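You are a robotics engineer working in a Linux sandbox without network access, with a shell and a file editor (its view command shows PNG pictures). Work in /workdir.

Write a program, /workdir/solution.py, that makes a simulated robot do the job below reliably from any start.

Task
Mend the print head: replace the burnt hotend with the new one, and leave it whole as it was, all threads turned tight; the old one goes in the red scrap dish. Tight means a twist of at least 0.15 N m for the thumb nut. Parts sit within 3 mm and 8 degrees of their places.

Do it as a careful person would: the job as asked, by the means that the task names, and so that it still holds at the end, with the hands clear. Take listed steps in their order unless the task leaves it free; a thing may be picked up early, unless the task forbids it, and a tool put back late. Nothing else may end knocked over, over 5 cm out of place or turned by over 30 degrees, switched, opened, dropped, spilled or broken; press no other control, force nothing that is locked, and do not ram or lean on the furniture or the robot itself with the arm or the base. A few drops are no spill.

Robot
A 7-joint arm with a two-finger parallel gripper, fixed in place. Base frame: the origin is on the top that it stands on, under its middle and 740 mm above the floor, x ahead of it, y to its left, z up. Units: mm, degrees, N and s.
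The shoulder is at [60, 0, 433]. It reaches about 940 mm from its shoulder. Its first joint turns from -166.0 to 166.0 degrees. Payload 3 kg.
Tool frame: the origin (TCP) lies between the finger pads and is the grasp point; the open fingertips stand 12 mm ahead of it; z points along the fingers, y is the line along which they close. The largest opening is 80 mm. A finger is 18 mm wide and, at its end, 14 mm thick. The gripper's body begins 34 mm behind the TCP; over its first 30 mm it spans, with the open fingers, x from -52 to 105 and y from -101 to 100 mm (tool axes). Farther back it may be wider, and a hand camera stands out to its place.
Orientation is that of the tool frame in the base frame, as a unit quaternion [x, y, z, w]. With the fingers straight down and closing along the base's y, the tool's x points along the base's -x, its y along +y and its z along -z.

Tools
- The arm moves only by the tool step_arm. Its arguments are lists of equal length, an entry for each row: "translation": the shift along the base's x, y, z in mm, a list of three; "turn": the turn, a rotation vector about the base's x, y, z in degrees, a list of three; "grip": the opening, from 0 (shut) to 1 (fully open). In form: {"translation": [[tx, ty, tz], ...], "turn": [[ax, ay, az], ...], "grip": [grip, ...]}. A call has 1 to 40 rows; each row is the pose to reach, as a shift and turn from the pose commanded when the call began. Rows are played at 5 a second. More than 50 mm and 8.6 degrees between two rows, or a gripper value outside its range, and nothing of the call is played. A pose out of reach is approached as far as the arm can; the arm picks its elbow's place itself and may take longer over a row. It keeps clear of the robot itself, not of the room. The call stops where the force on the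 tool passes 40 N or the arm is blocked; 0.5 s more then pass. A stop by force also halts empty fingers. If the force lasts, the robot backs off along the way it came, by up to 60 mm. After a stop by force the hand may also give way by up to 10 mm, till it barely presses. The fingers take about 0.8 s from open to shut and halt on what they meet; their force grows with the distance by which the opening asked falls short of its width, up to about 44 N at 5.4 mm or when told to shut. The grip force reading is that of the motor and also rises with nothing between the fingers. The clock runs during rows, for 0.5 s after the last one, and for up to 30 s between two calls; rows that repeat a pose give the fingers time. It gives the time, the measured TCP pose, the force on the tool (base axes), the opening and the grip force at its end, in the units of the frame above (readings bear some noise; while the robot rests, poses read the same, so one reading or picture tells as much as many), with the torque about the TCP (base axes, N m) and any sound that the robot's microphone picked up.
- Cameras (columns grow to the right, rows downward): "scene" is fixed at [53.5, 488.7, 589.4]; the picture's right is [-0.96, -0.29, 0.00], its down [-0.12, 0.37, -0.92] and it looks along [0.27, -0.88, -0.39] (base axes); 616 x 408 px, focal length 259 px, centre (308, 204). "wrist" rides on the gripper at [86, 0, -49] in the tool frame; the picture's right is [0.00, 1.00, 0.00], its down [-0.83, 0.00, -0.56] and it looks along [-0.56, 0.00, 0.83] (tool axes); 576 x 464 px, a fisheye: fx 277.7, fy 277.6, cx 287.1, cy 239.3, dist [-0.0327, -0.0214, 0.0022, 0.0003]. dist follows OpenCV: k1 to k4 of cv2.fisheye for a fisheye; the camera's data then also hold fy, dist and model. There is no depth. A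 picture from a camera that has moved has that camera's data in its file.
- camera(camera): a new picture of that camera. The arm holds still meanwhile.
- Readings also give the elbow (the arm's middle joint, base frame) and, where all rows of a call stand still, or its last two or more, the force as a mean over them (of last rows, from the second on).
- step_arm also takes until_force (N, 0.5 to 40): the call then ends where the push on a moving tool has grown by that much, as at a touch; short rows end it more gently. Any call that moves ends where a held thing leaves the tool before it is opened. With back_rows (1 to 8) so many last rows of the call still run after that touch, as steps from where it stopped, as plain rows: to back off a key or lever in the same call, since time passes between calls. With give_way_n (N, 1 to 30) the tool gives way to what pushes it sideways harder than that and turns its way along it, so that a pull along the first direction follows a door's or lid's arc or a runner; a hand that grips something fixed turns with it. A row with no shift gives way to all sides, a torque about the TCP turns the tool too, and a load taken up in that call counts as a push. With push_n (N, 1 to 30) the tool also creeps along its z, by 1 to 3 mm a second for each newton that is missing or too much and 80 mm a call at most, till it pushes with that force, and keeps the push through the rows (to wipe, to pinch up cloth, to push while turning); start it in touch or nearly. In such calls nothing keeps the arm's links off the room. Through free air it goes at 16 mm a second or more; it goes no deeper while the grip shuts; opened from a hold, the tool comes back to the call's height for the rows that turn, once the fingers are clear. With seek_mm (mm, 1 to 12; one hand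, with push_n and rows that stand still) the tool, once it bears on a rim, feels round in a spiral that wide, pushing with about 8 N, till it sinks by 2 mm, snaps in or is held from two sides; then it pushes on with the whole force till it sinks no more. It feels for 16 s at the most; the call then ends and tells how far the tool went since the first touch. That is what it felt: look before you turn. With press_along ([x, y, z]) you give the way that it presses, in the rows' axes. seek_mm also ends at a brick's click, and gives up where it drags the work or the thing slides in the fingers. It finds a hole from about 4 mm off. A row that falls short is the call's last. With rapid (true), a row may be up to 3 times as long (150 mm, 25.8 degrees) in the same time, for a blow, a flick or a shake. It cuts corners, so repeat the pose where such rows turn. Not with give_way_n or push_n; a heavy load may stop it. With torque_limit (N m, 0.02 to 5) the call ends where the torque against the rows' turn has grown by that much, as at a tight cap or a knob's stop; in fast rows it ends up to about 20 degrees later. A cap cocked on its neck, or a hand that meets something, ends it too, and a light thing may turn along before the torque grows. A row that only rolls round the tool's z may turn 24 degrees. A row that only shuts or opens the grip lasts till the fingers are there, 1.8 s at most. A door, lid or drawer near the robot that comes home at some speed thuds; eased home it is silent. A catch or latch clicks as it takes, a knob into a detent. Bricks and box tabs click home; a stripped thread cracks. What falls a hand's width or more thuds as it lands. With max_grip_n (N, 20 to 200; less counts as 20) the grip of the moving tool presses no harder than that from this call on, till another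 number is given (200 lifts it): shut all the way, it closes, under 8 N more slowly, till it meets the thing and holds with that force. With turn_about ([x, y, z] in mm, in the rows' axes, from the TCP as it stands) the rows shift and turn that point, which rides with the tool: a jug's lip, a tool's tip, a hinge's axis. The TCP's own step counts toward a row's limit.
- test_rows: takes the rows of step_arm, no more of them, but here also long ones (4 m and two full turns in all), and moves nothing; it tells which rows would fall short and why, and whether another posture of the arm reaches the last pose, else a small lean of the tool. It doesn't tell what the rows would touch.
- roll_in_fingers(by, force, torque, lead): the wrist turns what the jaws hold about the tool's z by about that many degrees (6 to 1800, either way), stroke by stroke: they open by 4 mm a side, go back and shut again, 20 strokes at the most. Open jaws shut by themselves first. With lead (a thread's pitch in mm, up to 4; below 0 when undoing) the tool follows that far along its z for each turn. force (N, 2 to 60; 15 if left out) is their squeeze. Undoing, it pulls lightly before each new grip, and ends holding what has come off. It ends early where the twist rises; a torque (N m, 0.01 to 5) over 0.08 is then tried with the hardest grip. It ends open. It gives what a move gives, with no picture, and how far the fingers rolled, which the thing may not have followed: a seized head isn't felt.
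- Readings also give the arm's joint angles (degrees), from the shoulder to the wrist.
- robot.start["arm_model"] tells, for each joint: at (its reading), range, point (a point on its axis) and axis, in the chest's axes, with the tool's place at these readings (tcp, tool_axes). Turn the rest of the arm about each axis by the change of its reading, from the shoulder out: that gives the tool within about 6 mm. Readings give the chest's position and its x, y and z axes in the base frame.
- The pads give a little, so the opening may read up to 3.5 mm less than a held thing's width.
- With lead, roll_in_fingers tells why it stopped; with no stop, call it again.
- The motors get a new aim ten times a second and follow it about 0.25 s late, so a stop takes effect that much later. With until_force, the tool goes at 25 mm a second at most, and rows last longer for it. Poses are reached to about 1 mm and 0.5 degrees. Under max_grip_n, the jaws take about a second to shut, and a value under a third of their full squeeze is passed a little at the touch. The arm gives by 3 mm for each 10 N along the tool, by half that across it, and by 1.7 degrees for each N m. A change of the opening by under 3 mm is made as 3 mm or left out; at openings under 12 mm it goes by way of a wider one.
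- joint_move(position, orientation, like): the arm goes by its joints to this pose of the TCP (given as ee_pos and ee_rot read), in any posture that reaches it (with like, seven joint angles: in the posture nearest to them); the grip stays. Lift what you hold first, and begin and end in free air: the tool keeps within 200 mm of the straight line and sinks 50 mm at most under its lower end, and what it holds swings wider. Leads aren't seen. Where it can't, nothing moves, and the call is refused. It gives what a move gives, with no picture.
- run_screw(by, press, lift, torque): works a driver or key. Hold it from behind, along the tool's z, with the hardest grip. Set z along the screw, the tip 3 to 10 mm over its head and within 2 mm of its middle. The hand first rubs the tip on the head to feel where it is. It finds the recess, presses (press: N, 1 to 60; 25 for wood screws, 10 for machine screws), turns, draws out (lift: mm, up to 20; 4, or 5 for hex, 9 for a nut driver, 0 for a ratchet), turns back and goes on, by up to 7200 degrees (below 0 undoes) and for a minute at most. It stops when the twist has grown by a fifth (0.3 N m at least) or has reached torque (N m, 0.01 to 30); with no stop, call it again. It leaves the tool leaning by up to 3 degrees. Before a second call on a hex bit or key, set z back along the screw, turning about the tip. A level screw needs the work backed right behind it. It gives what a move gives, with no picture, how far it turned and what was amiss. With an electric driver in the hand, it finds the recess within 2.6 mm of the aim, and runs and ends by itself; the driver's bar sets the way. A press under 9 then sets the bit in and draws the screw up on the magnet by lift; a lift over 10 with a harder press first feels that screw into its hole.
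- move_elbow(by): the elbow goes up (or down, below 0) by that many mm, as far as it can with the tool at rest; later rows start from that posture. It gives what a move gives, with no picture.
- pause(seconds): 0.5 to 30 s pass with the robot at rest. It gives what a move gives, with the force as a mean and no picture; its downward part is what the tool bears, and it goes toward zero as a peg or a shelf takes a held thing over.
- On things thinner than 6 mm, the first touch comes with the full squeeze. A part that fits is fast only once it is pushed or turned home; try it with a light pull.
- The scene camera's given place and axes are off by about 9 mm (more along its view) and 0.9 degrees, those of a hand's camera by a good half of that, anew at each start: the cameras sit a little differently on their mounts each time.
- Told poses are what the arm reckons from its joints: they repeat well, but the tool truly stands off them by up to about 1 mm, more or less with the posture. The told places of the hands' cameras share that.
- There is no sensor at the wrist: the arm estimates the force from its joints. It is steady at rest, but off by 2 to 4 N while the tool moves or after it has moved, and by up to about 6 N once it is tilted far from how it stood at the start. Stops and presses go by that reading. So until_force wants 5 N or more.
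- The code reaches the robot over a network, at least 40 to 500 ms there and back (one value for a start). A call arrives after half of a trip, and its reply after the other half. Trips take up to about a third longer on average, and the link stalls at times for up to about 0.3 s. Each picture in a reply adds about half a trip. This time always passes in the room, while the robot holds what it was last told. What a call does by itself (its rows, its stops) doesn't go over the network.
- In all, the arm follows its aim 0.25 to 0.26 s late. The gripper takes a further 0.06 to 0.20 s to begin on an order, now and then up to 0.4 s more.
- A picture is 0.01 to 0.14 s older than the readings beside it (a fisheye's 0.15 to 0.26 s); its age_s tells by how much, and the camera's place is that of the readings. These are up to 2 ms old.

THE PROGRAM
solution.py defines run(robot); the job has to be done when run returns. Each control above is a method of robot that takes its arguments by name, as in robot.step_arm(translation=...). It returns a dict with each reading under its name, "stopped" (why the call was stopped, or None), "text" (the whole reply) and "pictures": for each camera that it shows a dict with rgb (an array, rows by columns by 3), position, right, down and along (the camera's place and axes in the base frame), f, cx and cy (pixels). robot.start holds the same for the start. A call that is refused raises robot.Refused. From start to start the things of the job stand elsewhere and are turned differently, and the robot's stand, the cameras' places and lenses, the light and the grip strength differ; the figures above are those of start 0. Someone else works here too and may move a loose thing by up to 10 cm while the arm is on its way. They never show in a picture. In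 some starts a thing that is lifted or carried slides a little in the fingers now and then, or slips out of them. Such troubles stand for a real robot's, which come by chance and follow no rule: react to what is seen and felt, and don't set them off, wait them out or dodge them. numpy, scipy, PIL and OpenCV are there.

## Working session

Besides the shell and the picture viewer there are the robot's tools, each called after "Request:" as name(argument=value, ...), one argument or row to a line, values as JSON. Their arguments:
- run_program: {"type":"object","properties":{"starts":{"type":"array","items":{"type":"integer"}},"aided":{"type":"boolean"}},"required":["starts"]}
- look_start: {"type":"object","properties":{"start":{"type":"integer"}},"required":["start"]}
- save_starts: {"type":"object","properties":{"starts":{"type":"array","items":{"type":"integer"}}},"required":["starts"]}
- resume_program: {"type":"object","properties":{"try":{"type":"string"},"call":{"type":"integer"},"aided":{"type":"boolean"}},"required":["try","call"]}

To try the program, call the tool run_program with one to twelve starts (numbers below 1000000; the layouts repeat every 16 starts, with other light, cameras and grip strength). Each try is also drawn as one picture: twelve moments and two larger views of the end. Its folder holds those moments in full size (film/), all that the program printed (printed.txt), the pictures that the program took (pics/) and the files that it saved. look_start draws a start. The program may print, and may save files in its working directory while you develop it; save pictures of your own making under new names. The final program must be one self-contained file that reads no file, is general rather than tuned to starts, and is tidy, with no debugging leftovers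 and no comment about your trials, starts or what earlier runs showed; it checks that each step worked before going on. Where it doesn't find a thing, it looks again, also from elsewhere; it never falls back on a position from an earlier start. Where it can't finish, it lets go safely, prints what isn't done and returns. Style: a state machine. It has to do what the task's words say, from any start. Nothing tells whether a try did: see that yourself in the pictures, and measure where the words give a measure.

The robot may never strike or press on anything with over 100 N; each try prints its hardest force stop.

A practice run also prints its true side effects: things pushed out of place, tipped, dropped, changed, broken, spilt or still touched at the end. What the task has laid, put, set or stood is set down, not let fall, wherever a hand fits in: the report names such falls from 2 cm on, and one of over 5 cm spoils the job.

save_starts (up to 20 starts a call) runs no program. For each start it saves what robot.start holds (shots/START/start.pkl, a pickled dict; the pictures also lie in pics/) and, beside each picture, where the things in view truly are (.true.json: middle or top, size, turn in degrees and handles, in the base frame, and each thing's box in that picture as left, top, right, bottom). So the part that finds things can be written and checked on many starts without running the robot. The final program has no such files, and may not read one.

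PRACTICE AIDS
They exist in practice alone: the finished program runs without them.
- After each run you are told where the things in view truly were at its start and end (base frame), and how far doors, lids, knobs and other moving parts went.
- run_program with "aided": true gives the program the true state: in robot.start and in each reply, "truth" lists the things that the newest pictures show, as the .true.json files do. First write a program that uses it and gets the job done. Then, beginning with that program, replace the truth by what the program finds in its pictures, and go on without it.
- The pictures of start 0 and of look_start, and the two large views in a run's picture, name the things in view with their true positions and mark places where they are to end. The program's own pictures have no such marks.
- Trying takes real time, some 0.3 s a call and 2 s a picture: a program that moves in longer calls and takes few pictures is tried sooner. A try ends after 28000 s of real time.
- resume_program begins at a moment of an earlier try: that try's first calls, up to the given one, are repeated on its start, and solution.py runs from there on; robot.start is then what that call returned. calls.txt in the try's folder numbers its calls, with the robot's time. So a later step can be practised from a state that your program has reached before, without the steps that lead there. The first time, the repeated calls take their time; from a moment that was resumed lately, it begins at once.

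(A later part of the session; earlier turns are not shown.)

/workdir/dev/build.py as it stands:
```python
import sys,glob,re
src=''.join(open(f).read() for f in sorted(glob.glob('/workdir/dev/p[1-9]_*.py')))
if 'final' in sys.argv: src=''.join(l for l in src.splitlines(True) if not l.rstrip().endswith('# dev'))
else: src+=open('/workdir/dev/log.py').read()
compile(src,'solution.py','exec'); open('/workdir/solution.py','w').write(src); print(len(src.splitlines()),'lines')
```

```bash
cd /workdir/dev; python build.py final; python lint.py; cp ../solution.py bak3/final2.py; wc ../solution.py; ls ../runs | sed 's/_start/ /' | awk '{a[$1]=a[$1]" "$2} END{for(k in a) print k":"a[k]}' | sort | tail -25; grep -n -i "dev\b\|LOG\|truth\|open(" ../solution.py | head -30; df -h /workdir | tail -1
```

```text
2165 lines
unused import numpy
attrs only stored set()
undefined set()
2166 lines [(100, 0), (105, 0), (110, 0)]
  2165  12029 100229 ../solution.py
033: 10 13 4 6
034: 10
035: 10
036: 10
037: 10
038: 10 100 101 102 103 104 105 106 107 4 6 7
039: 101 102 103 104 105 106 107 7
040: 101 107 108 110 111 7 96 97 98 99
041: 112 113 114 115 116 117 118 119 120 121 122 123
042: 124 125 126 127 128 129 130 131 132 133 134 135
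043: 127 136 137 138 139 140 141 142 143 144 145 146
045: 138 139 161 99
046: 138
047: 138
048: 137 138 139 166 167 168 169 170 171 172 173 27
049: 2000 2017 2034 2051 2068 2085 2102 2119 2136 2153 2170 2187
050: 2000 2017 2119
051: 174 175 176 177 178 179 180 181 182 183 184 2000
052: 183 185 186 187 188 189 190 191 192 193 194 195
059: 191 239 252 257 267 278 280 283 284 293
060: 191 239 278
061: 191 239
062: 191 278
063: 138 182 191 239 278
069: 307 369 381 385 390 391 405 406 410 412 435 436
530:        logs = cv2.GaussianBlur(np.log(self.image + 3), (0, 0), 1.0)
531:        red, green, blue = np.moveaxis(logs, -1, 0)
532:        value = np.exp(logs.max(2))
787:    light = np.log(np.maximum(blue.mean(0), 0) + 10)
959:            if ground.is_open(view, view.at_height(middle_of(blob), 20))
1071:    def is_open(self, view, place):
1259:    def open(self, width=SPAN):
1661:        arm.open()
1728:        self.arm.open()
1740:        self.arm.open(grip.opening)
1788:        arm.open()
1913:        arm.open(arm.width + 12)
2083:        self.arm.open(self.arm.width + 12)
2097:        self.arm.open()
2156:                arm.open(arm.width + 12)
/dev/vda        252G  6.0G   76G   8% /
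```

```bash
cd /workdir; sed -n 1,420p solution.py
```

```text
"""Replace the burnt hotend of a print head.

The job runs as a state machine (class Job). The parts are found by their colours in the
wrist camera's pictures and measured by fitting the edges of solid models to them.
Units are mm, degrees, N and N m. A pose is a 4 x 4 matrix.
"""
import collections
import contextlib
import enum
import functools
import itertools
from dataclasses import dataclass, replace

import cv2
import numpy as np
from scipy import ndimage
from scipy.spatial.transform import Rotation


# ---------------------------------------------------------------- poses

X_AXIS, Y_AXIS, Z_AXIS = np.eye(3)


def pose(x=0.0, y=0.0, z=0.0, yaw=0.0, turn=None):
    """A pose from a place and a yaw, or from a place and a rotation vector."""
    matrix = np.eye(4)
    vector = (0, 0, yaw) if turn is None else turn
    matrix[:3, :3] = Rotation.from_rotvec(np.array(vector, float), degrees=True).as_matrix()
    matrix[:3, 3] = x, y, z
    return matrix


def inverse(frame):
    return np.linalg.inv(frame)


def carry(frame, points):
    """Points of a frame, in the axes that the frame is given in."""
    return np.asarray(points, float) @ frame[:3, :3].T + frame[:3, 3]


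def shifted(frame, shift):
    return pose(*shift) @ frame


def raised(frame, height):
    return shifted(frame, (0, 0, height))


def lifted_to(frame, height):
    return raised(frame, max(0.0, height - frame[2, 3]))


def nudged(frame, step, pivot):
    """A pose shifted by step[:3] and turned by step[3:] about a pivot, in outer axes."""
    return pose(*(pivot + step[:3]), turn=step[3:]) @ pose(*-pivot) @ frame


def turn_between(start, end):
    """The rotation vector, in outer axes, that turns one pose into another."""
    return Rotation.from_matrix(end[:3, :3] @ start[:3, :3].T).as_rotvec(degrees=True)


def gap_between(first, second):
    """The distance and the angle between two poses."""
    return (np.linalg.norm(first[:3, 3] - second[:3, 3]),
            np.linalg.norm(turn_between(first, second)))


def bearing(vector):
    return np.degrees(np.arctan2(vector[1], vector[0]))


def wrapped(angle):
    return (angle + 180) % 360 - 180


def angle_between(first, second):
    return np.degrees(np.arccos(np.clip(np.dot(first, second), -1, 1)))


def lean(frame):
    """The angle between a frame's z and the vertical."""
    return angle_between(frame[:3, 2], Z_AXIS)


def hand_down(x, y, z, yaw):
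    """The tool with its fingers down and its camera looking toward the bearing yaw."""
    return pose(x, y, z, yaw) @ pose(turn=(0, 180, 0))


def tilt_onto(start, end):
    """The shortest rotation vector that turns one direction into another."""
    axis = np.cross(start, end)
    size = np.linalg.norm(axis)
    return axis / max(size, 1e-9) * np.degrees(np.arctan2(size, np.dot(start, end)))


def tilt_and_yaw(tool):
    """A tool's orientation as a level rotation vector applied to a hand_down with a yaw."""
    tilt = tilt_onto((0, 0, -1), tool[:3, 2])
    return tilt, bearing((pose(turn=-tilt) @ tool)[:3, 1]) - 90


# ---------------------------------------------------------------- solid models

COLOURS = ("none", "black", "white", "metal", "red", "orange", "yellow", "blue")
HOTEND_AXIS = 11.0
FIN_PITCH = 3.71


class Solid:
    """The convex body between two polygons with equal numbers of corners."""

    def __init__(self, colour, lower, upper, round_side=False):
        lower, upper = np.array(lower, float), np.array(upper, float)
        self.code = COLOURS.index(colour)
        self.corners = np.vstack([lower, upper])
        count = len(lower)
        spread = [0, count // 3, 2 * count // 3]
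        foot, top = self._plane(*lower[spread]), self._plane(*upper[spread])
        sides = [self._plane(lower[i - 1], lower[i], upper[i]) for i in range(count)]
        self.planes = np.array(sides + [foot, top])
        self.edges = []
        for i, side in enumerate(sides):
            self.edges += [(lower[i - 1], lower[i], side, foot, False),
                           (upper[i - 1], upper[i], side, top, False),
                           (lower[i - 1], upper[i - 1], side, sides[i - 1], round_side)]

    def _plane(self, a, b, c):
        (x, y, z), (u, v, w) = b - a, c - a
        normal = np.array([y * w - z * v, z * u - x * w, x * v - y * u])
        normal *= np.sign(normal @ (a - self.corners.mean(0))) / np.linalg.norm(normal)
        return np.append(normal, normal @ a)


def rectangle(xs, ys, z):
    return [(xs[0], ys[0], z), (xs[1], ys[0], z), (xs[1], ys[1], z), (xs[0], ys[1], z)]


def block(colour, xs, ys, zs):
    return Solid(colour, *[rectangle(xs, ys, z) for z in zs])


def ring(count):
    angles = np.arange(count) * 2 * np.pi / count
    return np.column_stack([np.cos(angles), np.sin(angles)])


def post(colour, x, y, radius, zs, count=12):
    """An upright cylinder."""
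    outline = ring(count) * radius + (x, y)
    return Solid(colour, *[[(a, b, z) for a, b in outline] for z in zs], round_side=True)


def disc(colour, radius, ys, count=20):
    """A cylinder on the hotend's axis."""
    outline = ring(count) * radius + (0, HOTEND_AXIS)
    return Solid(colour, *[[(x, y, z) for x, z in outline] for y in ys], round_side=True)


class Model:
    """Solids that move as one, with points sampled along their edges."""

    def __init__(self, solids, spacing=1.5):
        self.solids = solids
        self.corners = np.vstack([solid.corners for solid in solids])
        self.middle = (self.corners.min(0) + self.corners.max(0)) / 2
        self.radius = np.linalg.norm(self.corners - self.middle, axis=1).max()
        self.planes = np.vstack([solid.planes for solid in solids])
        self.first_planes = np.cumsum([0] + [len(solid.planes) for solid in solids[:-1]])
        self.first_corners = np.cumsum([0] + [len(solid.corners) for solid in solids[:-1]])
        samples = []
        for solid in solids:
            for a, b, left, right, round_side in solid.edges:
                length = np.linalg.norm(b - a)
                count = round(length / spacing) if length < 0.5 else max(1, int(length / spacing))
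                samples += [(a + (b - a) * (i + 0.5) / count, (b - a) / length,
                             left[:3], right[:3], round_side) for i in range(count)]
        self.points, self.tangents, self.left, self.right, self.round_side = map(
            np.array, zip(*samples))

    def hides(self, points, eye):
        """Which points cannot be seen from the eye (all in the model's axes)."""
        slope = (eye - points) @ self.planes[:, :3].T
        depth = self.planes[:, 3] - points @ self.planes[:, :3].T
        crossing = depth / np.where(np.abs(slope) < 1e-9, 1e-9, slope)
        enter = np.maximum.reduceat(np.where(slope < 0, crossing, 0), self.first_planes, 1)
        leave = np.minimum.reduceat(np.where(slope < 0, 1, crossing), self.first_planes, 1)
        return (enter < leave).any(1)

    def distance(self, points):
        """A lower bound of each point's distance to the model, negative inside."""
        outside = points @ self.planes[:, :3].T - self.planes[:, 3]
        return np.maximum.reduceat(outside, self.first_planes, 1).min(1)

    def edges_seen(self, eye):
        """The indices of the edge points that show from the eye."""
        sight = eye - self.points
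        left, right = (self.left * sight).sum(1) > 0, (self.right * sight).sum(1) > 0
        index = np.flatnonzero(np.where(self.round_side, left != right, left | right))
        lifted = self.points[index] + 0.06 * (self.left[index] + self.right[index])
        return index[~self.hides(lifted, eye)]


def gap_of_bodies(first, second, gap=20.0):
    """The gap between two bodies, each a (model, pose) pair, if it is less than the one given."""
    for (model, frame), (other, other_frame) in ((first, second), (second, first)):
        points = carry(inverse(frame) @ other_frame, other.points)
        near = points[((points > model.corners.min(0) - gap)
                       & (points < model.corners.max(0) + gap)).all(1)]
        if len(near):
            gap = min(gap, model.distance(near).min())
        if gap <= 0:
            break
    return gap


def lowest(model, frame):
    """The height of a body's lowest point."""
    return carry(frame, model.corners)[:, 2].min()


def distance_to(points, bodies):
    """The least distance between some points and some bodies."""
    return min(model.distance(carry(inverse(frame), points)).min() for model, frame in bodies)


@functools.lru_cache
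def finger_model(opening):
    """Both fingers, a little oversize, in the tool's axes."""
    solids = []
    for side in (-1, 1):
        def section(inner, outer, z):
            return rectangle((-10, 10), side * (opening / 2 + np.array([inner, outer])), z)
        solids += [Solid("black", section(0, 15, 12), section(0, 15, -9)),
                   Solid("white", section(6, 15, -5), section(10, 27, -22)),
                   Solid("white", section(0, 27, -22), section(0, 27, -40))]
    return Model(solids, spacing=3)


# The gripper's body, its cable box, the camera with its stalk, and the wrist.
PALM = Model(
    [Solid("white", rectangle((-23, 23), (-102, 102), -34),
           rectangle((-33, 33), (-102, 102), -130)),
     block("black", (-53, 0), (-18, 18), (-80, -34)),
     block("black", (66, 108), (-18, 18), (-85, -34)),
     block("black", (20, 70), (-8, 8), (-100, -58)),
     post("white", 0, 0, 50, (-250, -95))], spacing=6)

# A part's frame lies in the middle of its foot. The carriage's frame lies on the table,
# with y along the hotend, from the nozzle toward the clamp.
CARRIAGE = Model(
    [block("black", (-45, 45), (-42, 68), (30.5, 33.6)),
     block("white", (-7, 7), (-27, 11), (33.6, 39)),
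     block("white", (-12, 12), (20.4, 25.5), (33.6, 44.2)),
     post("metal", 20, 24, 2.5, (58, 73.7)),
     post("metal", -20, 24, 2.5, (58, 64.6))]
    + [block("white", np.multiply(side, xs), ys, zs) for side in (-1, 1) for xs, ys, zs in (
        ((12.1, 27.9), (16, 32), (33.6, 58)),
        ((6.5, 12.1), (20.4, 25.5), (44.2, 55)),
        ((13.1, 16.6), (-21, 11.2), (33.6, 38.6)),
        ((16.3, 22.1), (-24.5, -20.2), (33.6, 39.2)),
        ((16.3, 22.1), (10.4, 14.7), (33.6, 39.2)))])

UNDERSIDE = Model([block("none", (-45, 45), (-43, 68), (0, 30.4)),
                   block("none", (-53, 53), (1, 25), (0, 7))], spacing=4)

HEATER_Y = -21.9
HEATER = Model(     # the hotend's block, with the cartridge that runs across it
    [block("metal", (-9, 9), (-27.5, -16.3), (0, 18.5)),
     Solid("metal", *[[(x, y, z) for y, z in ring(12) * 2.7 + (HEATER_Y, 4.6)]
                      for x in (-9.5, 9.5)], round_side=True)], spacing=1.0)
BARREL = Model(     # the rest of it, which is round
    [disc("metal", 3.1, (-31.8, -27.5), 8), disc("metal", 2, (-16.3, -13), 8),
     disc("red", 5, (-13, 16), 10), disc("red", 8, (16, 20.1)), disc("red", 6.1, (20.1, 26.1)),
     disc("red", 8, (26.1, 30.1)), disc("black", 4, (30.1, 34.1), 12)]
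    + [disc("red", 11, (-13.1 + FIN_PITCH * i, -11.5 + FIN_PITCH * i)) for i in range(8)])
HOTEND = Model(HEATER.solids + BARREL.solids)

CLAMP = Model(
    [block("blue", (-27.9, 27.9), (-7.95, 7.95), (0.1, 10.1)),
     block("blue", (-4.7, 4.7), (-7.9, 7.9), (10.1, 16.9))]
    + [post("blue", x, 0, 3.15, (0.09, 10.11)) for x in (-20, 20)], spacing=1.0)

NUT_ENDS = 2.6, 18.95       # of its octagonal body; a brass boss stands out below
NUT = Model(
    [post("yellow", 0, 0, 12.68, NUT_ENDS, 8), post("metal", 0, 0, 5.6, (0, NUT_ENDS[0])),
     post("yellow", 0, 0, 5.6, (18.95, 18.96)),
     post("black", 0, 0, 2.4, (-0.01, 0)), post("black", 0, 0, 2.4, (18.96, 18.97))], spacing=0.7)

DUCT = Model(
    [block("orange", (-20.4, -16.9), (-15.1, 15.1), (0, 30.2)),
     block("orange", (16.9, 20.4), (-15.1, 15.1), (0, 30.2)),
     block("orange", (-20.4, 20.4), (-15.1, 15.1), (30.2, 32.8)),
     block("black", (-15, 15), (-15, 15), (32.8, 41.9)),
     post("white", 0, 0, 4.1, (41.9, 41.92))], spacing=1.2)

DISH_FLOOR = 4.0
DISH = Model(
    [block("red", (-63, 63), (-48, 48), (0, DISH_FLOOR))]
    + [block("red", np.multiply(side, xs), np.multiply(side, ys), (4, 28)) for side in (-1, 1)
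       for xs, ys in (((61, 69), (-50, 50)), ((-65, 65), (46, 54)))], spacing=4)
DISH_INSIDE = Model([block("red", (-61, 61), (-46, 46), (DISH_FLOOR, 22))], spacing=40)
DISH_MIDDLE = Model([block("red", (-54, 54), (-39, 39), (DISH_FLOOR, 22))], spacing=40)


@dataclass(frozen=True, eq=False)
class Kind:
    """What is known beforehand about a kind of thing; all is given in its own frame."""

    model: Model
    colour: str
    rests: tuple = ((0, 0, 0),)     # the turns from upright in which it lies still
    symmetry: int = 2               # how often it looks the same in a turn about its z
    seat: np.ndarray = None         # its place on the carriage
    grip: np.ndarray = None         # the tool's usual place on it
    pinches: tuple = ()             # (point, direction, width) where jaws fit, the usual first
    lookalikes: tuple = ()          # changes of pose that a fit may mistake for none
    steadiness: float = np.inf      # if it is top-heavy, the lean beyond which it falls over

    @property
    def width(self):
        return self.pinches[0][2]

    @property
    def round(self):
        """Whether its turn about its own z is of no account."""
        return self.symmetry > 2

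    def twin_nearest(self, frame, reference):
        """Of the poses that look like the frame, the one most like the reference."""
        twins = [frame @ pose(yaw=360 * i / self.symmetry) for i in range(self.symmetry)]
        return min(twins, key=lambda twin: gap_between(twin, reference)[1])

    def misfit(self, frame, reference):
        """The distance and the angle between two poses, as far as they matter."""
        distance, angle = gap_between(self.twin_nearest(frame, reference), reference)
        return distance, lean(inverse(reference) @ frame) if self.round else angle

    def lying(self, x, y, yaw, rest=(0, 0, 0)):
        """Its pose at rest on the table, with its middle over a given point."""
        frame = pose(yaw=yaw) @ pose(turn=rest)
        middle = carry(frame, self.model.middle)
        return shifted(frame, (x - middle[0], y - middle[1], -lowest(self.model, frame)))

    def ups(self):
        """The directions in it that point up when it lies still."""
        return np.array([carry(pose(yaw=360 * i / self.symmetry), pose(turn=rest)[2, :3])
                         for i in range(self.symmetry) for rest in self.rests])

    def up_at_rest(self, frame):
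        ups = self.ups[self.ups[:, 2] < 0.99] if lean(frame) > self.steadiness else self.ups
        return ups[np.argmax(ups @ frame[2, :3])]

    def settled(self, frame):
        """The nearest pose at rest on the table."""
        tilt = tilt_onto(frame[:3, :3] @ self.up_at_rest(frame), Z_AXIS)
        rest = turn_between(np.eye(4), pose(turn=tilt) @ frame)
        return self.lying(*carry(frame, self.model.middle)[:2], 0, rest)

    def awkwardness(self, frame):
        """For setting it down in a pose: the lean that it will end with, and half its toppling."""
        up = self.up_at_rest(frame)
        return angle_between(up, Z_AXIS) + angle_between(up, frame[2, :3]) / 2


HOTEND_KIND = Kind(
    HOTEND, "red", ((0, 0, 0), (0, 90, 0), (0, 180, 0), (0, -90, 0)), 1,
    pose(0, 0, 39), hand_down(0, 3, 16, 90),
    (((0, 3, 11), X_AXIS, 22), ((0, -7, 11), X_AXIS, 22),
     *[((0, 1, 11), carry(pose(yaw=yaw), Y_AXIS), 66) for yaw in (0, -6, 6)],
     *[((0, 0, 11), (x, 0, z), 22) for x, z in ring(12)[1:6]]),
    tuple(pose(y=fins * FIN_PITCH) for fins in (-1, -0.45, 0.45, 1)))
BURNT_KIND = replace(HOTEND_KIND, rests=((0, 0, 0),))   # it may lie in the dish any side up
CLAMP_KIND = Kind(
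    CLAMP, "blue", ((0, 0, 0), (90, 0, 0), (0, 165, 0), (0, 180, 0)), 2,
    pose(0, 24, 58), hand_down(0, 0, 17, 0),
    (((0, 0, 9), Y_AXIS, 16), ((0, 0, 6), X_AXIS, 56), ((0, 0, 8.5), Z_AXIS, 17)),
    (pose(z=10.2, turn=(180, 0, 0)),))
NUT_KIND = Kind(
    NUT, "yellow", ((0, 0, 0), (88.7, -17.7, 17.7), (180, 0, 0)), 8,
    pose(20, 24, 68), hand_down(0, 0, 18.5, 90),
    (*[((0, 0, 11), (x, y, 0), 24) for x, y in ring(24)[:3]], ((0, 0, 10), Z_AXIS, 20)),
    (*[pose(yaw=yaw) for yaw in (-15, -5, 5, 15)], pose(z=NUT_ENDS[1], turn=(180, 0, 0))))
DUCT_KIND = Kind(
    DUCT, "orange", ((0, 0, 0), (90, 0, 0), (0, 90, 0), (180, 0, 0)), 2,
    pose(0, -5, 34), hand_down(0, 0, 26, 90),
    (((0, 0, 23), X_AXIS, 41), ((0, 0, 32), Y_AXIS, 30)), steadiness=28)
DISH_KIND = Kind(DISH, "red")


# ---------------------------------------------------------------- pictures

OTHER = 100                 # added to the colour codes of other bodies in a painted picture


def grown(mask, pixels):
    return cv2.dilate(mask.view(np.uint8), np.ones((2 * pixels + 1,) * 2, np.uint8)).view(bool)


def middle_of(mask):
    moments = cv2.moments(mask.view(np.uint8), True)
    return np.array([moments["m10"], moments["m01"]]) / max(moments["m00"], 1)


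def blobs(mask, least_area):
    """The largest patches of a mask, with small gaps closed."""
    labels, _ = ndimage.label(~grown(~grown(mask, 2), 2))
    areas = np.bincount(labels.ravel())[1:]
    return [labels == i + 1 for i in np.argsort(-areas)[:8] if areas[i] >= least_area]


class View:
    """A wrist picture, with the pose and the opening of the tool that took it."""

    FIELD = 1.02                    # the lens shows this many radians around its axis
    PALM_X, PALM_Z = 30.0, -31.0    # the edge of the gripper's body that bounds the view
```

```bash
cd /workdir; sed -n 420,800p solution.py
```

```text
    PALM_X, PALM_Z = 30.0, -31.0    # the edge of the gripper's body that bounds the view

    def __init__(self, picture, tool, opening, mount):
        self.lens = picture
        self.tool = tool
        self.fingers = (finger_model(round(opening)), tool)
        self.told = np.eye(4)
        self.told[:3] = np.column_stack(
            [picture[key] for key in ("right", "down", "along", "position")])
        self.frame = self.told @ mount
        rgb = picture["rgb"].astype(np.float32)
        self.brightness = np.percentile(rgb.max(2), 70)
        self.image = cv2.GaussianBlur(rgb, (0, 0), 0.6) * np.float32(150 / max(self.brightness, 10))
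        self.shape = rgb.shape[:2]

    @property
    def eye(self):
        return self.frame[:3, 3]

    def _bent(self, angle):
        k, square = self.lens["dist"], angle * angle
        return angle * (1 + square * (k[0] + square * (k[1] + square * (k[2] + square * k[3]))))

    def project(self, points):
        x, y, z = np.moveaxis((np.asarray(points, float) - self.eye) @ self.frame[:3, :3], -1, 0)
        radius = np.maximum(np.hypot(x, y), 1e-9)
        scale = self._bent(np.minimum(np.arctan2(radius, z), 1.5)) / radius
        return np.stack([self.lens["cx"] + self.lens["f"] * x * scale,
                         self.lens["cy"] + self.lens["fy"] * y * scale], -1)

    def slopes(self, points):
        """How the points' pixels move with the points."""
        pixels = self.project(points)
        steps = [self.project(points + 0.01 * axis) - pixels for axis in np.eye(3)]
        return np.stack(steps, -1) * 100

    def rays(self, pixels):
        pixels = np.asarray(pixels, float)
        x = (pixels[..., 0] - self.lens["cx"]) / self.lens["f"]
        y = (pixels[..., 1] - self.lens["cy"]) / self.lens["fy"]
        radius = np.maximum(np.hypot(x, y), 1e-9)
        angles = np.linspace(0, 1.5, 600)
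        angle = np.interp(radius, self._bent(angles), angles)
        sine = np.sin(angle)
        local = np.stack([x / radius * sine, y / radius * sine, np.cos(angle)], -1)
        return local @ self.frame[:3, :3].T

    def at_height(self, pixels, height):
        """Where the pixels' rays come down to a level plane."""
        rays = self.rays(pixels)
        return self.eye + rays * (height - self.eye[2]) / np.minimum(rays[..., 2:], -1e-3)

    def in_field(self, points):
        """Which points lie in the picture and not behind the gripper's body."""
        sight = points - self.eye
        sight = sight / np.linalg.norm(sight, axis=-1, keepdims=True)
        pixels = self.project(points)
        eye = carry(inverse(self.tool), self.eye)
        palm_normal = self.tool[:3, :3] @ (self.PALM_Z - eye[2], 0, eye[0] - self.PALM_X)
        return ((sight @ self.frame[:3, 2] > np.cos(self.FIELD)) & (sight @ palm_normal > 0)
                & (pixels > 3).all(-1) & (pixels < np.array(self.shape[::-1]) - 4).all(-1))

    def hidden(self, points, bodies):
        """Which points lie behind the fingers or behind one of the (model, pose) bodies."""
        return behind(points, self.eye, [self.fingers, *bodies])

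    def overlooks(self, points, reach=2.2):
        """Which table points lie within so many camera heights; farther ones show too flat."""
        return np.linalg.norm(points - self.eye, axis=-1) < reach * self.eye[2]

    def shows_well(self, body, others):
        """Whether most of a body is seen, and from well above."""
        points = carry(body[1], body[0].points)
        shown = self.overlooks(points, 1.6) & self.in_field(points) & ~self.hidden(points, others)
        return shown.mean() > 0.6

    def paint(self, bodies, others=()):
        """The colour codes that the bodies should show; the high and near solids come on top."""
        layers = []
        for offset, group in ((0, bodies), (OTHER, others)):
            for model, frame in group:
                corners = carry(frame, model.corners)
                outlines = np.split((self.project(corners) * 16).astype(np.int32),
                                    model.first_corners[1:])
                low = np.minimum.reduceat(corners, model.first_corners)
                high = np.maximum.reduceat(corners, model.first_corners)
                distances = np.linalg.norm(((low + high) / 2 - self.eye)[:, :2], axis=1)
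                ranks = high[:, 2] - distances / 2
                if model is HOTEND:     # its solids stand in a row, however it slopes
                    along = ((low + high) / 2 - self.eye) @ frame[:3, 1]
                    ranks[np.argsort(-np.abs(along))] = np.sort(ranks)
                layers += zip(ranks, [solid.code + offset for solid in model.solids], outlines)
        canvas = np.zeros(self.shape, np.uint8)
        for _, code, outline in sorted(layers, key=lambda layer: layer[0]):
            cv2.fillConvexPoly(canvas, cv2.convexHull(outline), code, shift=4)
        return canvas

    def sample(self, pixels):
        pixels = pixels.astype(np.float32)
        return cv2.remap(self.image, pixels[..., 0], pixels[..., 1], cv2.INTER_CUBIC)

    def valid(self):
        """The pixels that show the room rather than the hand or the lens's rim."""
        grid = np.dstack(np.meshgrid(np.arange(self.shape[1]), np.arange(self.shape[0])))
        return self.in_field(self.eye + self.rays(grid) * 100) & (self.paint([self.fingers]) == 0)

    def colours(self):
        """Masks of the table and of the parts' colours, judged against the table's hue."""
        logs = cv2.GaussianBlur(np.log(self.image + 3), (0, 0), 1.0)
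        red, green, blue = np.moveaxis(logs, -1, 0)
        value = np.exp(logs.max(2))
        warm, sandy = red - green, green - blue
        lit = self.valid & (value > 11)
        brown = lit & (warm > 0.05) & (warm < 0.6) & (sandy > 0.05) & (sandy < 0.75) & (value > 60)
        if brown.sum() > 2000:
            warm, sandy = warm - np.median(warm[brown]), sandy - np.median(sandy[brown])
        else:
            lit &= False
        shade = np.minimum(5 / value, 0.16)     # in the shade, the light comes off the table
        warm -= shade
        rich = warm + sandy > 0.17 + 2.3 * shade
        reddish = warm - 0.2 * sandy > 0.7 * shade
        deep = sandy < 0.18 - 5 / value
        return {
            "table": lit & (np.abs(warm - 0.3 * sandy) < 0.14) & (warm + sandy > -0.46) & ~rich,
            "red": lit & (warm > 0.05) & (warm - sandy > 0.42) & deep,
            "orange": lit & rich & reddish & ~deep,
            "yellow": lit & (sandy > 0.42) & ~reddish,
            "blue": lit & (warm < -0.2) & (sandy < -0.58),
            "black": self.valid & (value < 63),
        }


def behind(points, eye, bodies):
    """Which points one of the (model, pose) bodies hides from the eye."""
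    hidden = np.zeros(len(points), bool)
    for model, frame in bodies:
        back = inverse(frame)
        hidden |= model.hides(carry(back, points), carry(back, eye))
    return hidden


# ---------------------------------------------------------------- fitting models to edges

EDGE_NOISE = 1.0            # pixels; generous, as neighbouring edge points err together


def find_edges(view, points, tangents, reach):
    """Search across projected model edges for edges in the picture.

    Gives each edge's offset in pixels, its weight (0 where none was found), and how the
    offset changes when the point moves.
    """
    slopes = view.slopes(points)
    along = np.einsum("nij,nj->ni", slopes, tangents)
    length = np.linalg.norm(along, axis=1)
    along /= np.maximum(length, 1e-9)[:, None]
    across = np.column_stack([-along[:, 1], along[:, 0]])
    steps = np.arange(-reach - 1, reach + 1.01, 0.25)
    line = view.project(points)[:, None] + across[:, None] * steps[None, :, None]
    profile = sum(view.sample(line + side * along[:, None]) for side in (-1, 0, 1)) / 3
    contrast = np.linalg.norm(profile[:, 4:] - profile[:, :-4], axis=2)
    before, middle, after = contrast[:, :-2], contrast[:, 1:-1], contrast[:, 2:]
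    steps = steps[3:-3]
    merit = ((middle >= before) & (middle > after)) * middle * np.exp(-(steps / reach) ** 2 / 0.72)
    best = np.arange(len(points)), merit.argmax(1)
    bend = np.minimum(before[best] - 2 * middle[best] + after[best], -1e-6)
    offset = steps[best[1]] + 0.125 * (before[best] - after[best]) / bend
    found = (merit[best] > 0) & (middle[best] > 6) & (length > 0.25 * np.median(length))
    weight = found * np.minimum(1, middle[best] / 20)
    return np.where(found, offset, 0), weight, np.einsum("ni,nij->nj", across, slopes)


def match_edges(view, bodies, others, reach):
    """The bodies' edge points that show in a view, with what find_edges gives for them."""
    points, tangents = [], []
    for i, (model, frame) in enumerate(bodies):
        index = model.edges_seen(carry(inverse(frame), view.eye))
        own = carry(frame, model.points[index])
        shown = view.in_field(own) & ~view.hidden(own, [*bodies[:i], *bodies[i + 1:], *others])
        points.append(own[shown])
        tangents.append(model.tangents[index][shown] @ frame[:3, :3].T)
    points = np.vstack(points)
    if not len(points):
        return points, np.zeros(0), np.zeros(0), points
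    return points, *find_edges(view, points, np.vstack(tangents), reach)


def match_patches(view, bodies, reach):
    """Like match_edges, for the middles of the coloured patches: rough, but from afar."""
    painted = view.paint(bodies)
    points, offsets = [], []
    for colour in ("yellow", "blue", "orange"):
        expected = (painted == COLOURS.index(colour)) & view.valid
        seen = view.colours[colour] & grown(expected, reach)
        if expected.sum() > 30 and seen.sum() > 0.25 * expected.sum():
            points.append(view.at_height(middle_of(expected), 68))
            offsets.append(middle_of(seen) - middle_of(expected))
    points = np.reshape(points, (-1, 3))
    return (np.repeat(points, 2, 0), np.ravel(offsets), np.ones(2 * len(points)),
            view.slopes(points).reshape(-1, 3))


def robust_step(rows, offsets, weights, stiffness, drift, reach):
    """A weighted least squares step that ignores stray edges and respects a prior."""
    step = np.zeros(rows.shape[1])
    for _ in range(6):
        trust = (weights / EDGE_NOISE) ** 2 / (1 + ((offsets - rows @ step) / (reach / 4)) ** 2)
        step = np.linalg.solve(rows.T @ (rows * trust[:, None]) + np.diag(stiffness),
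                               rows.T @ (trust * offsets) - stiffness * drift)
    return step


def support_of(rows, offsets, weights, step):
    """The share of a model's visible edges that the picture confirms after a step."""
    confirmed = (weights > 0) * np.exp(-((offsets - rows @ step) / 0.8) ** 2)
    return confirmed.sum() / max(len(rows), 30)


def align(views, model, frame, slack, others, axes=np.eye(3)):
    """Fit a model's pose to the edges in some views; gives the pose and its support.

    The slack tells how far it may shift along the axes and turn about them.
    """
    stiffness, drift = 1 / np.square(slack), np.zeros(6)
    for reach in (4, 3, 2, 1.5, 1.5):
        matches = [match_edges(view, [(model, frame)], others, reach) for view in views]
        points, offsets, weights, slopes = map(np.concatenate, zip(*matches))
        pivot = carry(frame, model.middle)
        rows = np.hstack([slopes @ axes, np.radians(np.cross(points - pivot, slopes)) @ axes])
        step = robust_step(rows, offsets, weights, stiffness, drift, reach)
        frame = nudged(frame, np.concatenate([axes @ step[:3], axes @ step[3:]]), pivot)
        drift += step
    return frame, support_of(rows, offsets, weights, step)


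def whole_head(head):
    """The bodies of the assembled print head."""
    kinds = (HOTEND_KIND, CLAMP_KIND, NUT_KIND, DUCT_KIND)
    return [(CARRIAGE, head)] + [(kind.model, head @ kind.seat) for kind in kinds]


def calibrate(views, head):
    """Fit the whole head's pose and the camera's seat on the hand to several views together.

    Each view may also be a little off in place, as the arm is. Gives the head, the camera's
    true pose in its told one, and the views' edge support.
    """
    count = 12 + 3 * len(views)
    slack = [20, 20, 0.01, 0.01, 0.01, 20] + [5, 5, 5, 0.7, 0.7, 0.7] + [0.15] * (count - 12)
    stiffness, drift, mount = 1 / np.square(slack), np.zeros(count), np.eye(4)
    for reach in (40, 30, 20, 10, 8, 6, 5, 4, 3, 2, 2, 1.5, 1.5):
        blocks = []
        for number, view in enumerate(views):
            own = slice(12 + 3 * number, 15 + 3 * number)
            view.frame = shifted(view.told @ mount, drift[own])
            points, offsets, weights, slopes = (
                match_patches(view, whole_head(head), reach) if reach > 10
                else match_edges(view, whole_head(head), [], reach))
            rows = np.zeros((len(points), count))
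            rows[:, :3], rows[:, own] = slopes, -slopes
            rows[:, 3:6] = np.radians(np.cross(points - head[:3, 3], slopes))
            rows[:, 6:9] = -slopes @ view.frame[:3, :3]
            rows[:, 9:12] = -np.radians(np.cross(points - view.eye, slopes)) @ view.frame[:3, :3]
            blocks.append((rows, offsets, weights))
        step = robust_step(*map(np.concatenate, zip(*blocks)), stiffness, drift, reach)
        head = nudged(head, step[:6], head[:3, 3])
        mount = mount @ pose(*step[6:9], turn=step[9:12])
        drift += step
    for view in views:
        view.frame = view.told @ mount
    return head, mount, [support_of(*part, step) for part in blocks]


# ---------------------------------------------------------------- finding things

def share(mask, region):
    return np.count_nonzero(mask & region) / max(np.count_nonzero(region), 1)


def spot_head(view):
    """The rough pose of the assembled head, or None. A drawing of it has no table round it."""
    best, best_score = None, 0.4
    for blob in blobs(view.colours["yellow"], 30):
        nut = view.at_height(middle_of(blob), NUT_KIND.seat[2, 3] + NUT.middle[2])
        if np.linalg.norm(nut - view.eye) > 700:
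            continue
        for yaw in range(0, 360, 6):
            head = pose(*nut[:2], 0, yaw) @ pose(*-NUT_KIND.seat[:2, 3])
            painted = view.paint(whole_head(head))
            shares = [share(view.colours[colour], painted == COLOURS.index(colour))
                      for colour in ("yellow", "blue", "orange", "black")]
            around = grown(painted > 0, 16) & ~grown(painted > 0, 6) & view.valid
            score = np.prod(shares) ** 0.25 * min(1, share(view.colours["table"], around) / 0.5)
            if score > best_score:
                best, best_score = head, score
    return best


def agreement(views, kind, frame, others):
    """How well the colours in the views agree with a thing in a pose, from 0 to 1.

    In front of another body of its colour, they tell neither for it nor against it.
    """
    code = COLOURS.index(kind.colour)
    alike = [body for body in others if any(solid.code == code for solid in body[0].solids)]
    hits = faults = 0
    for view in views:
        painted, seen = view.paint([(kind.model, frame)], others), view.colours[kind.colour]
        body = (painted > 0) & (painted < OTHER) & view.valid
        expected = (painted == code) & view.valid
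        missing = expected & ~seen
        stray = seen & grown(body, 25) & ~expected & ~grown(painted == code + OTHER, 4)
        backed = view.paint(alike) == code if alike else False
        moot = 0.45 * np.count_nonzero(expected & seen & backed)
        hits += np.count_nonzero(expected & seen) - moot
        dark, bare = view.colours["black"], body & ~expected & view.colours["table"]
        faults += (np.count_nonzero(missing) - 0.7 * np.count_nonzero(missing & dark)
                   + np.count_nonzero(stray) + moot
                   + 0.5 * np.count_nonzero(bare & ~dark if kind is BURNT_KIND else bare))
    return hits / max(hits + faults, 60)


def climb(views, kind, frame, steps, others, axes=np.eye(3)):
    """Move a pose along the axes, and turn it about them, while the colours agree better."""
    score = agreement(views, kind, frame, others)
    moves = [sign * row for row in np.diag(steps) if row.any() for sign in (1, -1)]
    for scale in (1, 1, 0.5, 0.5, 0.25, 0.25):
        for move in moves:
            step = scale * np.concatenate([axes @ move[:3], axes @ move[3:]])
            for _ in range(6):
                moved = nudged(frame, step, carry(frame, kind.model.middle))
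                moved_score = agreement(views, kind, moved, others)
                if moved_score <= score + 1e-3:
                    break
                frame, score = moved, moved_score
    return frame


def nut_doubt(view, nut):
    """How far a view tells that the nut lies the other way round.

    Only its top has a hollow, and the far wall of that shows as a dark arc.
    """
    eye = carry(inverse(nut), view.eye)
    top_shows = bool(eye[2] > NUT.middle[2])
    end = np.array([0, 0, NUT_ENDS[top_shows]])
    if abs(eye[2] - end[2]) < 0.62 * np.linalg.norm(eye - end) or np.linalg.norm(eye) > 260:
        return 0.0
    spokes = end + np.pad(ring(24), ((0, 0), (0, 1)))[:, None] * np.arange(6, 11.1, 0.25)[:, None]
    light = view.sample(view.project(carry(nut, spokes)))[..., :2].sum(2) + 10
    banks = np.minimum(np.maximum.accumulate(light, 1),
                       np.maximum.accumulate(light[:, ::-1], 1)[:, ::-1])
    arc = np.percentile((1 - light / banks).max(1), 80) > 0.055
    return 0.3 * (np.median(light) > 180 and arc != top_shows)


def clamp_doubt(view, clamp):
    """How far a view tells that the clamp lies the other way up. Its underside is plain."""
    eye = carry(inverse(clamp), view.eye)
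    top_shows = eye[2] > 5
    if abs(eye[2] - 5) < 0.4 * np.linalg.norm(eye):
        return 0.0
    strip = np.dstack(np.meshgrid(range(-13, 14), range(-4, 5, 2), [10.1 * top_shows]))
    blue = view.sample(view.project(carry(clamp, strip)))[..., 2]
    light = np.log(np.maximum(blue.mean(0), 0) + 10)
    step = np.abs(light[2:-2] - (light[:-4] + light[4:]) / 2).max()
    return 0.35 * (step < 0.06) if top_shows else 0.15 * (step > 0.09)


def heater_doubt(view, kind, hotend, others):
    """How far the nearest face of the block tells against a kind of hotend in a pose.

    The burnt block is black, apart from its gloss. A block's sides bear the cartridge;
    its top and its bottom are plain.
    """
    faces = [hotend @ pose(*HEATER.middle, turn=(0, roll, 0)) @ pose(z=9.3)
             for roll in (0, 90, 180, 270)]
    eyes = np.array([carry(inverse(face), view.eye) for face in faces])
```

```bash
cd /workdir; sed -n 800,1085p solution.py
```

```text
    eyes = np.array([carry(inverse(face), view.eye) for face in faces])
    nearest = np.argmax(eyes[:, 2])
    grid = np.array(list(itertools.product(np.arange(-7.5, 8), np.arange(-3.5, 4), [1])))
    points = carry(faces[nearest], grid * (1, 1, 0))
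    screens = [(BARREL, hotend)] + [body for body in others if body[0] is not HOTEND]
    shown = view.in_field(points) & ~view.hidden(points, screens)
    if eyes[nearest, 2] < 0.4 * np.linalg.norm(eyes[nearest]) or shown.mean() < 0.7:
        return 0.0
    light = view.sample(view.project(points[shown])[None])[0, :, 1]
    black = np.percentile(light, 25) < 40
    if black or kind is BURNT_KIND:
        return float(black != (kind is BURNT_KIND))
    even = grid[shown] @ np.linalg.lstsq(grid[shown], light, rcond=None)[0]
    mottle = np.std(light - even) / (light.mean() + 10)
    if nearest % 2:
        return np.interp(mottle, (0.02, 0.05), (0.15, 0))
    return np.interp(mottle, (0.05, 0.11), (0, 0.3))


def doubt(view, kind, frame, others):
    """How far the shading in a view speaks against a thing in a pose."""
    if kind.model is HOTEND:
        return heater_doubt(view, kind, frame, others)
    if kind is CLAMP_KIND:
        return clamp_doubt(view, frame)
    return nut_doubt(view, frame) if kind is NUT_KIND else 0.0


def rolled(hotend, roll):
    return hotend @ pose(z=HOTEND_AXIS, turn=(0, roll, 0)) @ pose(z=-HOTEND_AXIS)


def quarter_turns(view, hotend):
    """The other rolls of a hotend in which its block would show much the same in a view."""
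    pixel = view.project(carry(hotend, HEATER.middle))
    for frame in (rolled(hotend, roll) for roll in (90, 180, 270)):
        middle = carry(frame, HEATER.middle)
        yield shifted(frame, view.at_height(pixel, middle[2]) - middle)


def missed_roll(views, hotend, others):
    """How far a hotend's pose has to be rolled about its axis for the block's edges to fit."""
    def support(roll):
        frame = rolled(hotend, roll)
        matches = [match_edges(view, [(HEATER, frame)], [(BARREL, frame), *others], 3)
                   for view in views]
        _, offsets, weights, _ = map(np.concatenate, zip(*matches))
        confirmed = weights * np.exp(-(offsets / 1.4) ** 2)
        return confirmed.sum() / max(len(offsets), 20) + 0.06 * (roll == 0)

    return max(range(0, 360, 4), key=support)


@dataclass
class Sighting:
    """A pose in which a thing was seen, and how well its edges and colours bear that out."""

    frame: np.ndarray
    support: float
    agreement: float

    @property
    def merit(self):
        return self.support + self.agreement

    @property
    def fits(self):
        """Whether the pose is to be trusted, if the thing is known to be there."""
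        return self.merit > 0.85

    @property
    def sure(self):
        """Whether it is the thing indeed."""
        return self.fits and (self.agreement > 0.45 or self.support > 0.6)


def best_fit(views, kind, starts, slack, others, axes=np.eye(3)):
    """The best of the edge fits from several first guesses, and from poses that look alike.

    All else being equal, a thing is taken to be upright.
    """
    def fit(guess):
        frame, support = align(views, kind.model, guess, slack, others, axes)
        doubts = [doubt(view, kind, frame, others) for view in views]
        return Sighting(frame, support, agreement(views, kind, frame, others) - max(doubts))

    best = max(map(fit, starts),
               key=lambda sighting: sighting.merit + 0.1 * (lean(sighting.frame) < 30))
    for _ in range(3):
        guesses = [best.frame @ change for change in kind.lookalikes if slack != FIRM or kind.round]
        if kind is HOTEND_KIND:
            guesses += quarter_turns(views[-1], best.frame)
        rivals = [rival for rival in map(fit, guesses) if rival.merit > best.merit + (
            0.01 if gap_between(rival.frame, best.frame)[1] < 45 else 0.1)]
        if not rivals:
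            break
        best = max(rivals, key=lambda sighting: sighting.merit)
    for _ in range(2 if kind is HOTEND_KIND and best.merit > 0.5 else 0):
        roll = missed_roll(views, best.frame, others)
        if not roll:
            break
        best = fit(rolled(best.frame, roll))
    return best


def likelier(plain, unusual, margin=0.12):
    """Of two sightings or Nones, the plain one, unless the other fits better by a margin."""
    return unusual if plain is None or unusual and unusual.merit > plain.merit + margin else plain


LEVEL = (5, 5, 0.3, 0.05, 0.05, 10)     # the slack of a thing that lies on a known surface
LOOSE = (4, 4, 4, 8, 8, 8)              # of a thing that may lie any way
FIRM = (1, 1, 0.4, 0.3, 0.3, 0.5)       # of a thing that sits as expected, in the tool's axes
SLID = (3, 1, 3, 1, 8, 1.5)             # of a thing that has slid between the fingers


def fit_near(views, kind, expected, others, slack):
    """The sighting of a thing that should have an expected pose, but may have left it."""
    axes = views[0].tool[:3, :3]
    firm = best_fit(views, kind, [expected], FIRM, others, axes)
    steps = 0.6 * np.where(np.greater(slack, 2), slack, 0)
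    rough = climb(views, kind, expected, steps, others, axes)
    moved = best_fit(views, kind, [expected, rough], slack, others, axes)
    return likelier(firm, moved)


def is_bare(view, place, bodies):
    """Whether a view shows nothing but table round a place, as far as the bodies let it."""
    points = place + np.vstack([np.column_stack([radius * ring(24), np.zeros(24)])
                                for radius in (8, 16, 24, 32, 40, 48)])
    points = points[view.in_field(points) & ~view.hidden(points, bodies)]
    column, row = np.round(view.project(points)).astype(int).T
    return len(points) > 50 and view.colours["table"][row, column].mean() > 0.93


def has_left(view, body, others):
    """The share of a body's outline in which a view shows the table instead."""
    painted = view.paint([body], others)
    outline = (painted > 0) & (painted < OTHER) & view.valid
    return share(view.colours["table"], outline) if view.shows_well(body, others) else 0.0


def blocks_in_dish(view, dish, burnt, space=DISH_MIDDLE):
    """The patches on the dish's red floor that may be a hotend's block, a burnt or a new one."""
    floor = (view.paint([(space, dish)]) > 0) & view.valid
    scale = view.lens["f"] / np.linalg.norm(view.eye - dish[:3, 3])
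    plain = ~view.colours["red"] & ~view.colours["orange"] & (view.colours["black"] == burnt)
    return blobs(floor & plain, 70 * scale ** 2)


def patches_of(view, kind, others, ground):
    """The patches of a kind's colour on the ground.

    Left out are those that a known body accounts for, and drawings, with no table round them.
    """
    painted = view.paint(others)
    taken = grown(painted == COLOURS.index(kind.colour), 4)
    setting = view.colours["table"] | (painted > 0)
    return [blob for blob in blobs(view.colours[kind.colour] & ~taken, 40)
            if ground.is_open(view, view.at_height(middle_of(blob), 20))
            and share(setting, grown(blob, 12) & ~grown(blob, 4) & view.valid) > 0.3]


def spot_lying(views, kind, others, ground):
    """The best sighting of a thing at rest on the table, or None; the last view leads."""
    view, guesses = views[-1], collections.defaultdict(list)
    for blob, rest in itertools.product(patches_of(view, kind, others, ground), kind.rests):
        height = carry(kind.lying(0, 0, 0, rest), kind.model.middle)[2]
        place = view.at_height(middle_of(blob), height)
        scale = view.lens["f"] * kind.model.radius / np.linalg.norm(place - view.eye)
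        if not 0.15 < np.count_nonzero(blob) / scale ** 2 < 4:
            continue
        for yaw in range(0, 360 if rest[0] % 180 or rest[1] else 360 // kind.symmetry, 15):
            frame = kind.lying(*place[:2], yaw, rest)
            own = view.paint([(kind.model, frame)], others) == COLOURS.index(kind.colour)
            if (own & view.valid).any():
                frame = shifted(frame, place - view.at_height(middle_of(own & view.valid), height))
            guesses[rest].append((agreement([view], kind, frame, others), frame))
    leaders = [guess for group in guesses.values()
               for guess in sorted(group, key=lambda guess: -guess[0])[:3]]
    least = max([0.25] + [0.7 * score for score, _ in leaders])
    starts = [climb(views, kind, frame, (3, 3, 0, 0, 0, 6), others)
              for score, frame in leaders if score > least]
    return best_fit(views, kind, starts, LEVEL, others) if starts else None


def spot_in_dish(views, kind, dish, others):
    """The best sighting of a hotend in the dish, red on red, or None; the last view leads.

    Along the walls, where shade may pass for its block, its edges have to bear it out.
    """
    for space, least_support in ((DISH_MIDDLE, 0), (DISH_INSIDE, 0.3)):
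        places = [views[-1].at_height(middle_of(blob), DISH_FLOOR + HOTEND_AXIS)
                  for blob in blocks_in_dish(views[-1], dish, kind is BURNT_KIND, space)[:2]]
        starts = [pose(*place[:2], DISH_FLOOR, yaw) @ pose(y=-HEATER_Y)
                  for place in places for yaw in range(0, 360, 8)]
        if starts:
            sighting = best_fit(views, kind, starts, LOOSE, others)
            return sighting if sighting.support >= least_support else None
    return None


def spot_askew(views, kind, others, ground):
    """The best sighting of a thing in any pose, where its patches in two views meet; or None."""
    eyes = np.array([view.eye for view in views])
    sights = [[view.rays(middle_of(blob)) for blob in patches_of(view, kind, others, ground)[:3]]
              for view in views]
    places = []
    for rays in map(np.array, itertools.product(*sights)):
        lengths = np.linalg.lstsq(rays.T * (1, -1), eyes[1] - eyes[0], rcond=None)[0]
        ends = eyes + rays * lengths[:, None]
        if (np.linalg.norm(ends[0] - ends[1]) < 14 and -10 < ends[:, 2].mean() < 105
                and max(lengths) < 450):
            places.append(ends.mean(0))
    tilts = [(0, 0, 0), (180, 0, 0)]
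    tilts += [(*(angle * axis), 0) for angle in (45, 90, 135) for axis in ring(8)
              if bearing(axis) % 360 < 360 / kind.symmetry - 1]
    guesses = [pose(*place, yaw) @ pose(turn=tilt) @ pose(*-kind.model.middle)
               for place in places[:2] for tilt in tilts for yaw in range(0, 360, 30)]
    for keep, steps in ((10, (4, 4, 4, 12, 12, 12)), (4, (2, 2, 2, 6, 6, 6))):
        guesses.sort(key=lambda frame: -agreement(views, kind, frame, others))
        guesses = [climb(views, kind, frame, steps, others) for frame in guesses[:keep]]
    return best_fit(views, kind, guesses, LOOSE, others) if guesses else None


class Ground:
    """A map of the table: where it is bare, and where something unknown stands on it."""

    CELL = 5.0
    HALF = 110
    RADIUS = 540.0          # things are looked for this far round its centre

    def __init__(self, centre):
        self.centre = centre
        self.corner = centre[:2] - self.HALF * self.CELL
        cells = np.dstack(np.mgrid[:2 * self.HALF, :2 * self.HALF]) * self.CELL + self.corner
        self.points = np.dstack([cells, np.zeros(cells.shape[:2])])
        self.votes = np.zeros(cells.shape[:2], int)
        self.to_foreign = self.to_rim = np.zeros(cells.shape[:2])

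    def add(self, view, bodies):
        shown = view.in_field(self.points) & view.overlooks(self.points)
        column, row = np.round(view.project(self.points[shown])).astype(int).T
        table = view.colours["table"]
        known = grown((view.paint([], bodies) > 0) | view.colours["red"], 8)
        self.votes[shown] += (~grown(~table, 1))[row, column]
        self.votes[shown] -= 2 * (view.valid & ~table & ~known)[row, column]
        foreign = ndimage.binary_opening(self.votes < 0, np.ones((6, 6)))
        self.to_foreign = self._distance_to(self._distance_to(foreign) <= 60) + 60
        self.to_rim = self._distance_to(~ndimage.binary_closing(self.votes > 0))

    def _distance_to(self, mask):
        """Each cell's distance to a mask, negative inside it."""
        if not mask.any():
            return np.full(mask.shape, self.HALF * self.CELL)
        return self.CELL * (ndimage.distance_transform_edt(~mask)
                            - ndimage.distance_transform_edt(mask))

    def _read(self, field, points):
        cells = (np.atleast_2d(points)[:, :2] - self.corner) / self.CELL
        return ndimage.map_coordinates(field, cells.T, order=1, mode="nearest")

    def room(self, point):
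        """How far the bare table reaches round a point."""
        return self._read(self.to_rim, point)[0]

    def gap(self, points):
        """The points' least distance to the unknown things, which are low or lean away."""
        overhang = 0.52 * np.maximum(points[:, 2] - 5, 0)
        return np.min(self._read(self.to_foreign, points) + overhang)

    def is_open(self, view, place):
        """Whether a view overlooks a place within the map, and not through an unknown thing."""
        return (np.linalg.norm(place - self.centre) < self.RADIUS and view.overlooks(place)
                and self.gap(np.linspace(view.eye, place, 30)) > -20)


# ---------------------------------------------------------------- the arm

class Trouble(Exception):
    """A step has not worked."""


class Lost(Trouble):
    """A thing has been looked for everywhere in vain."""
```

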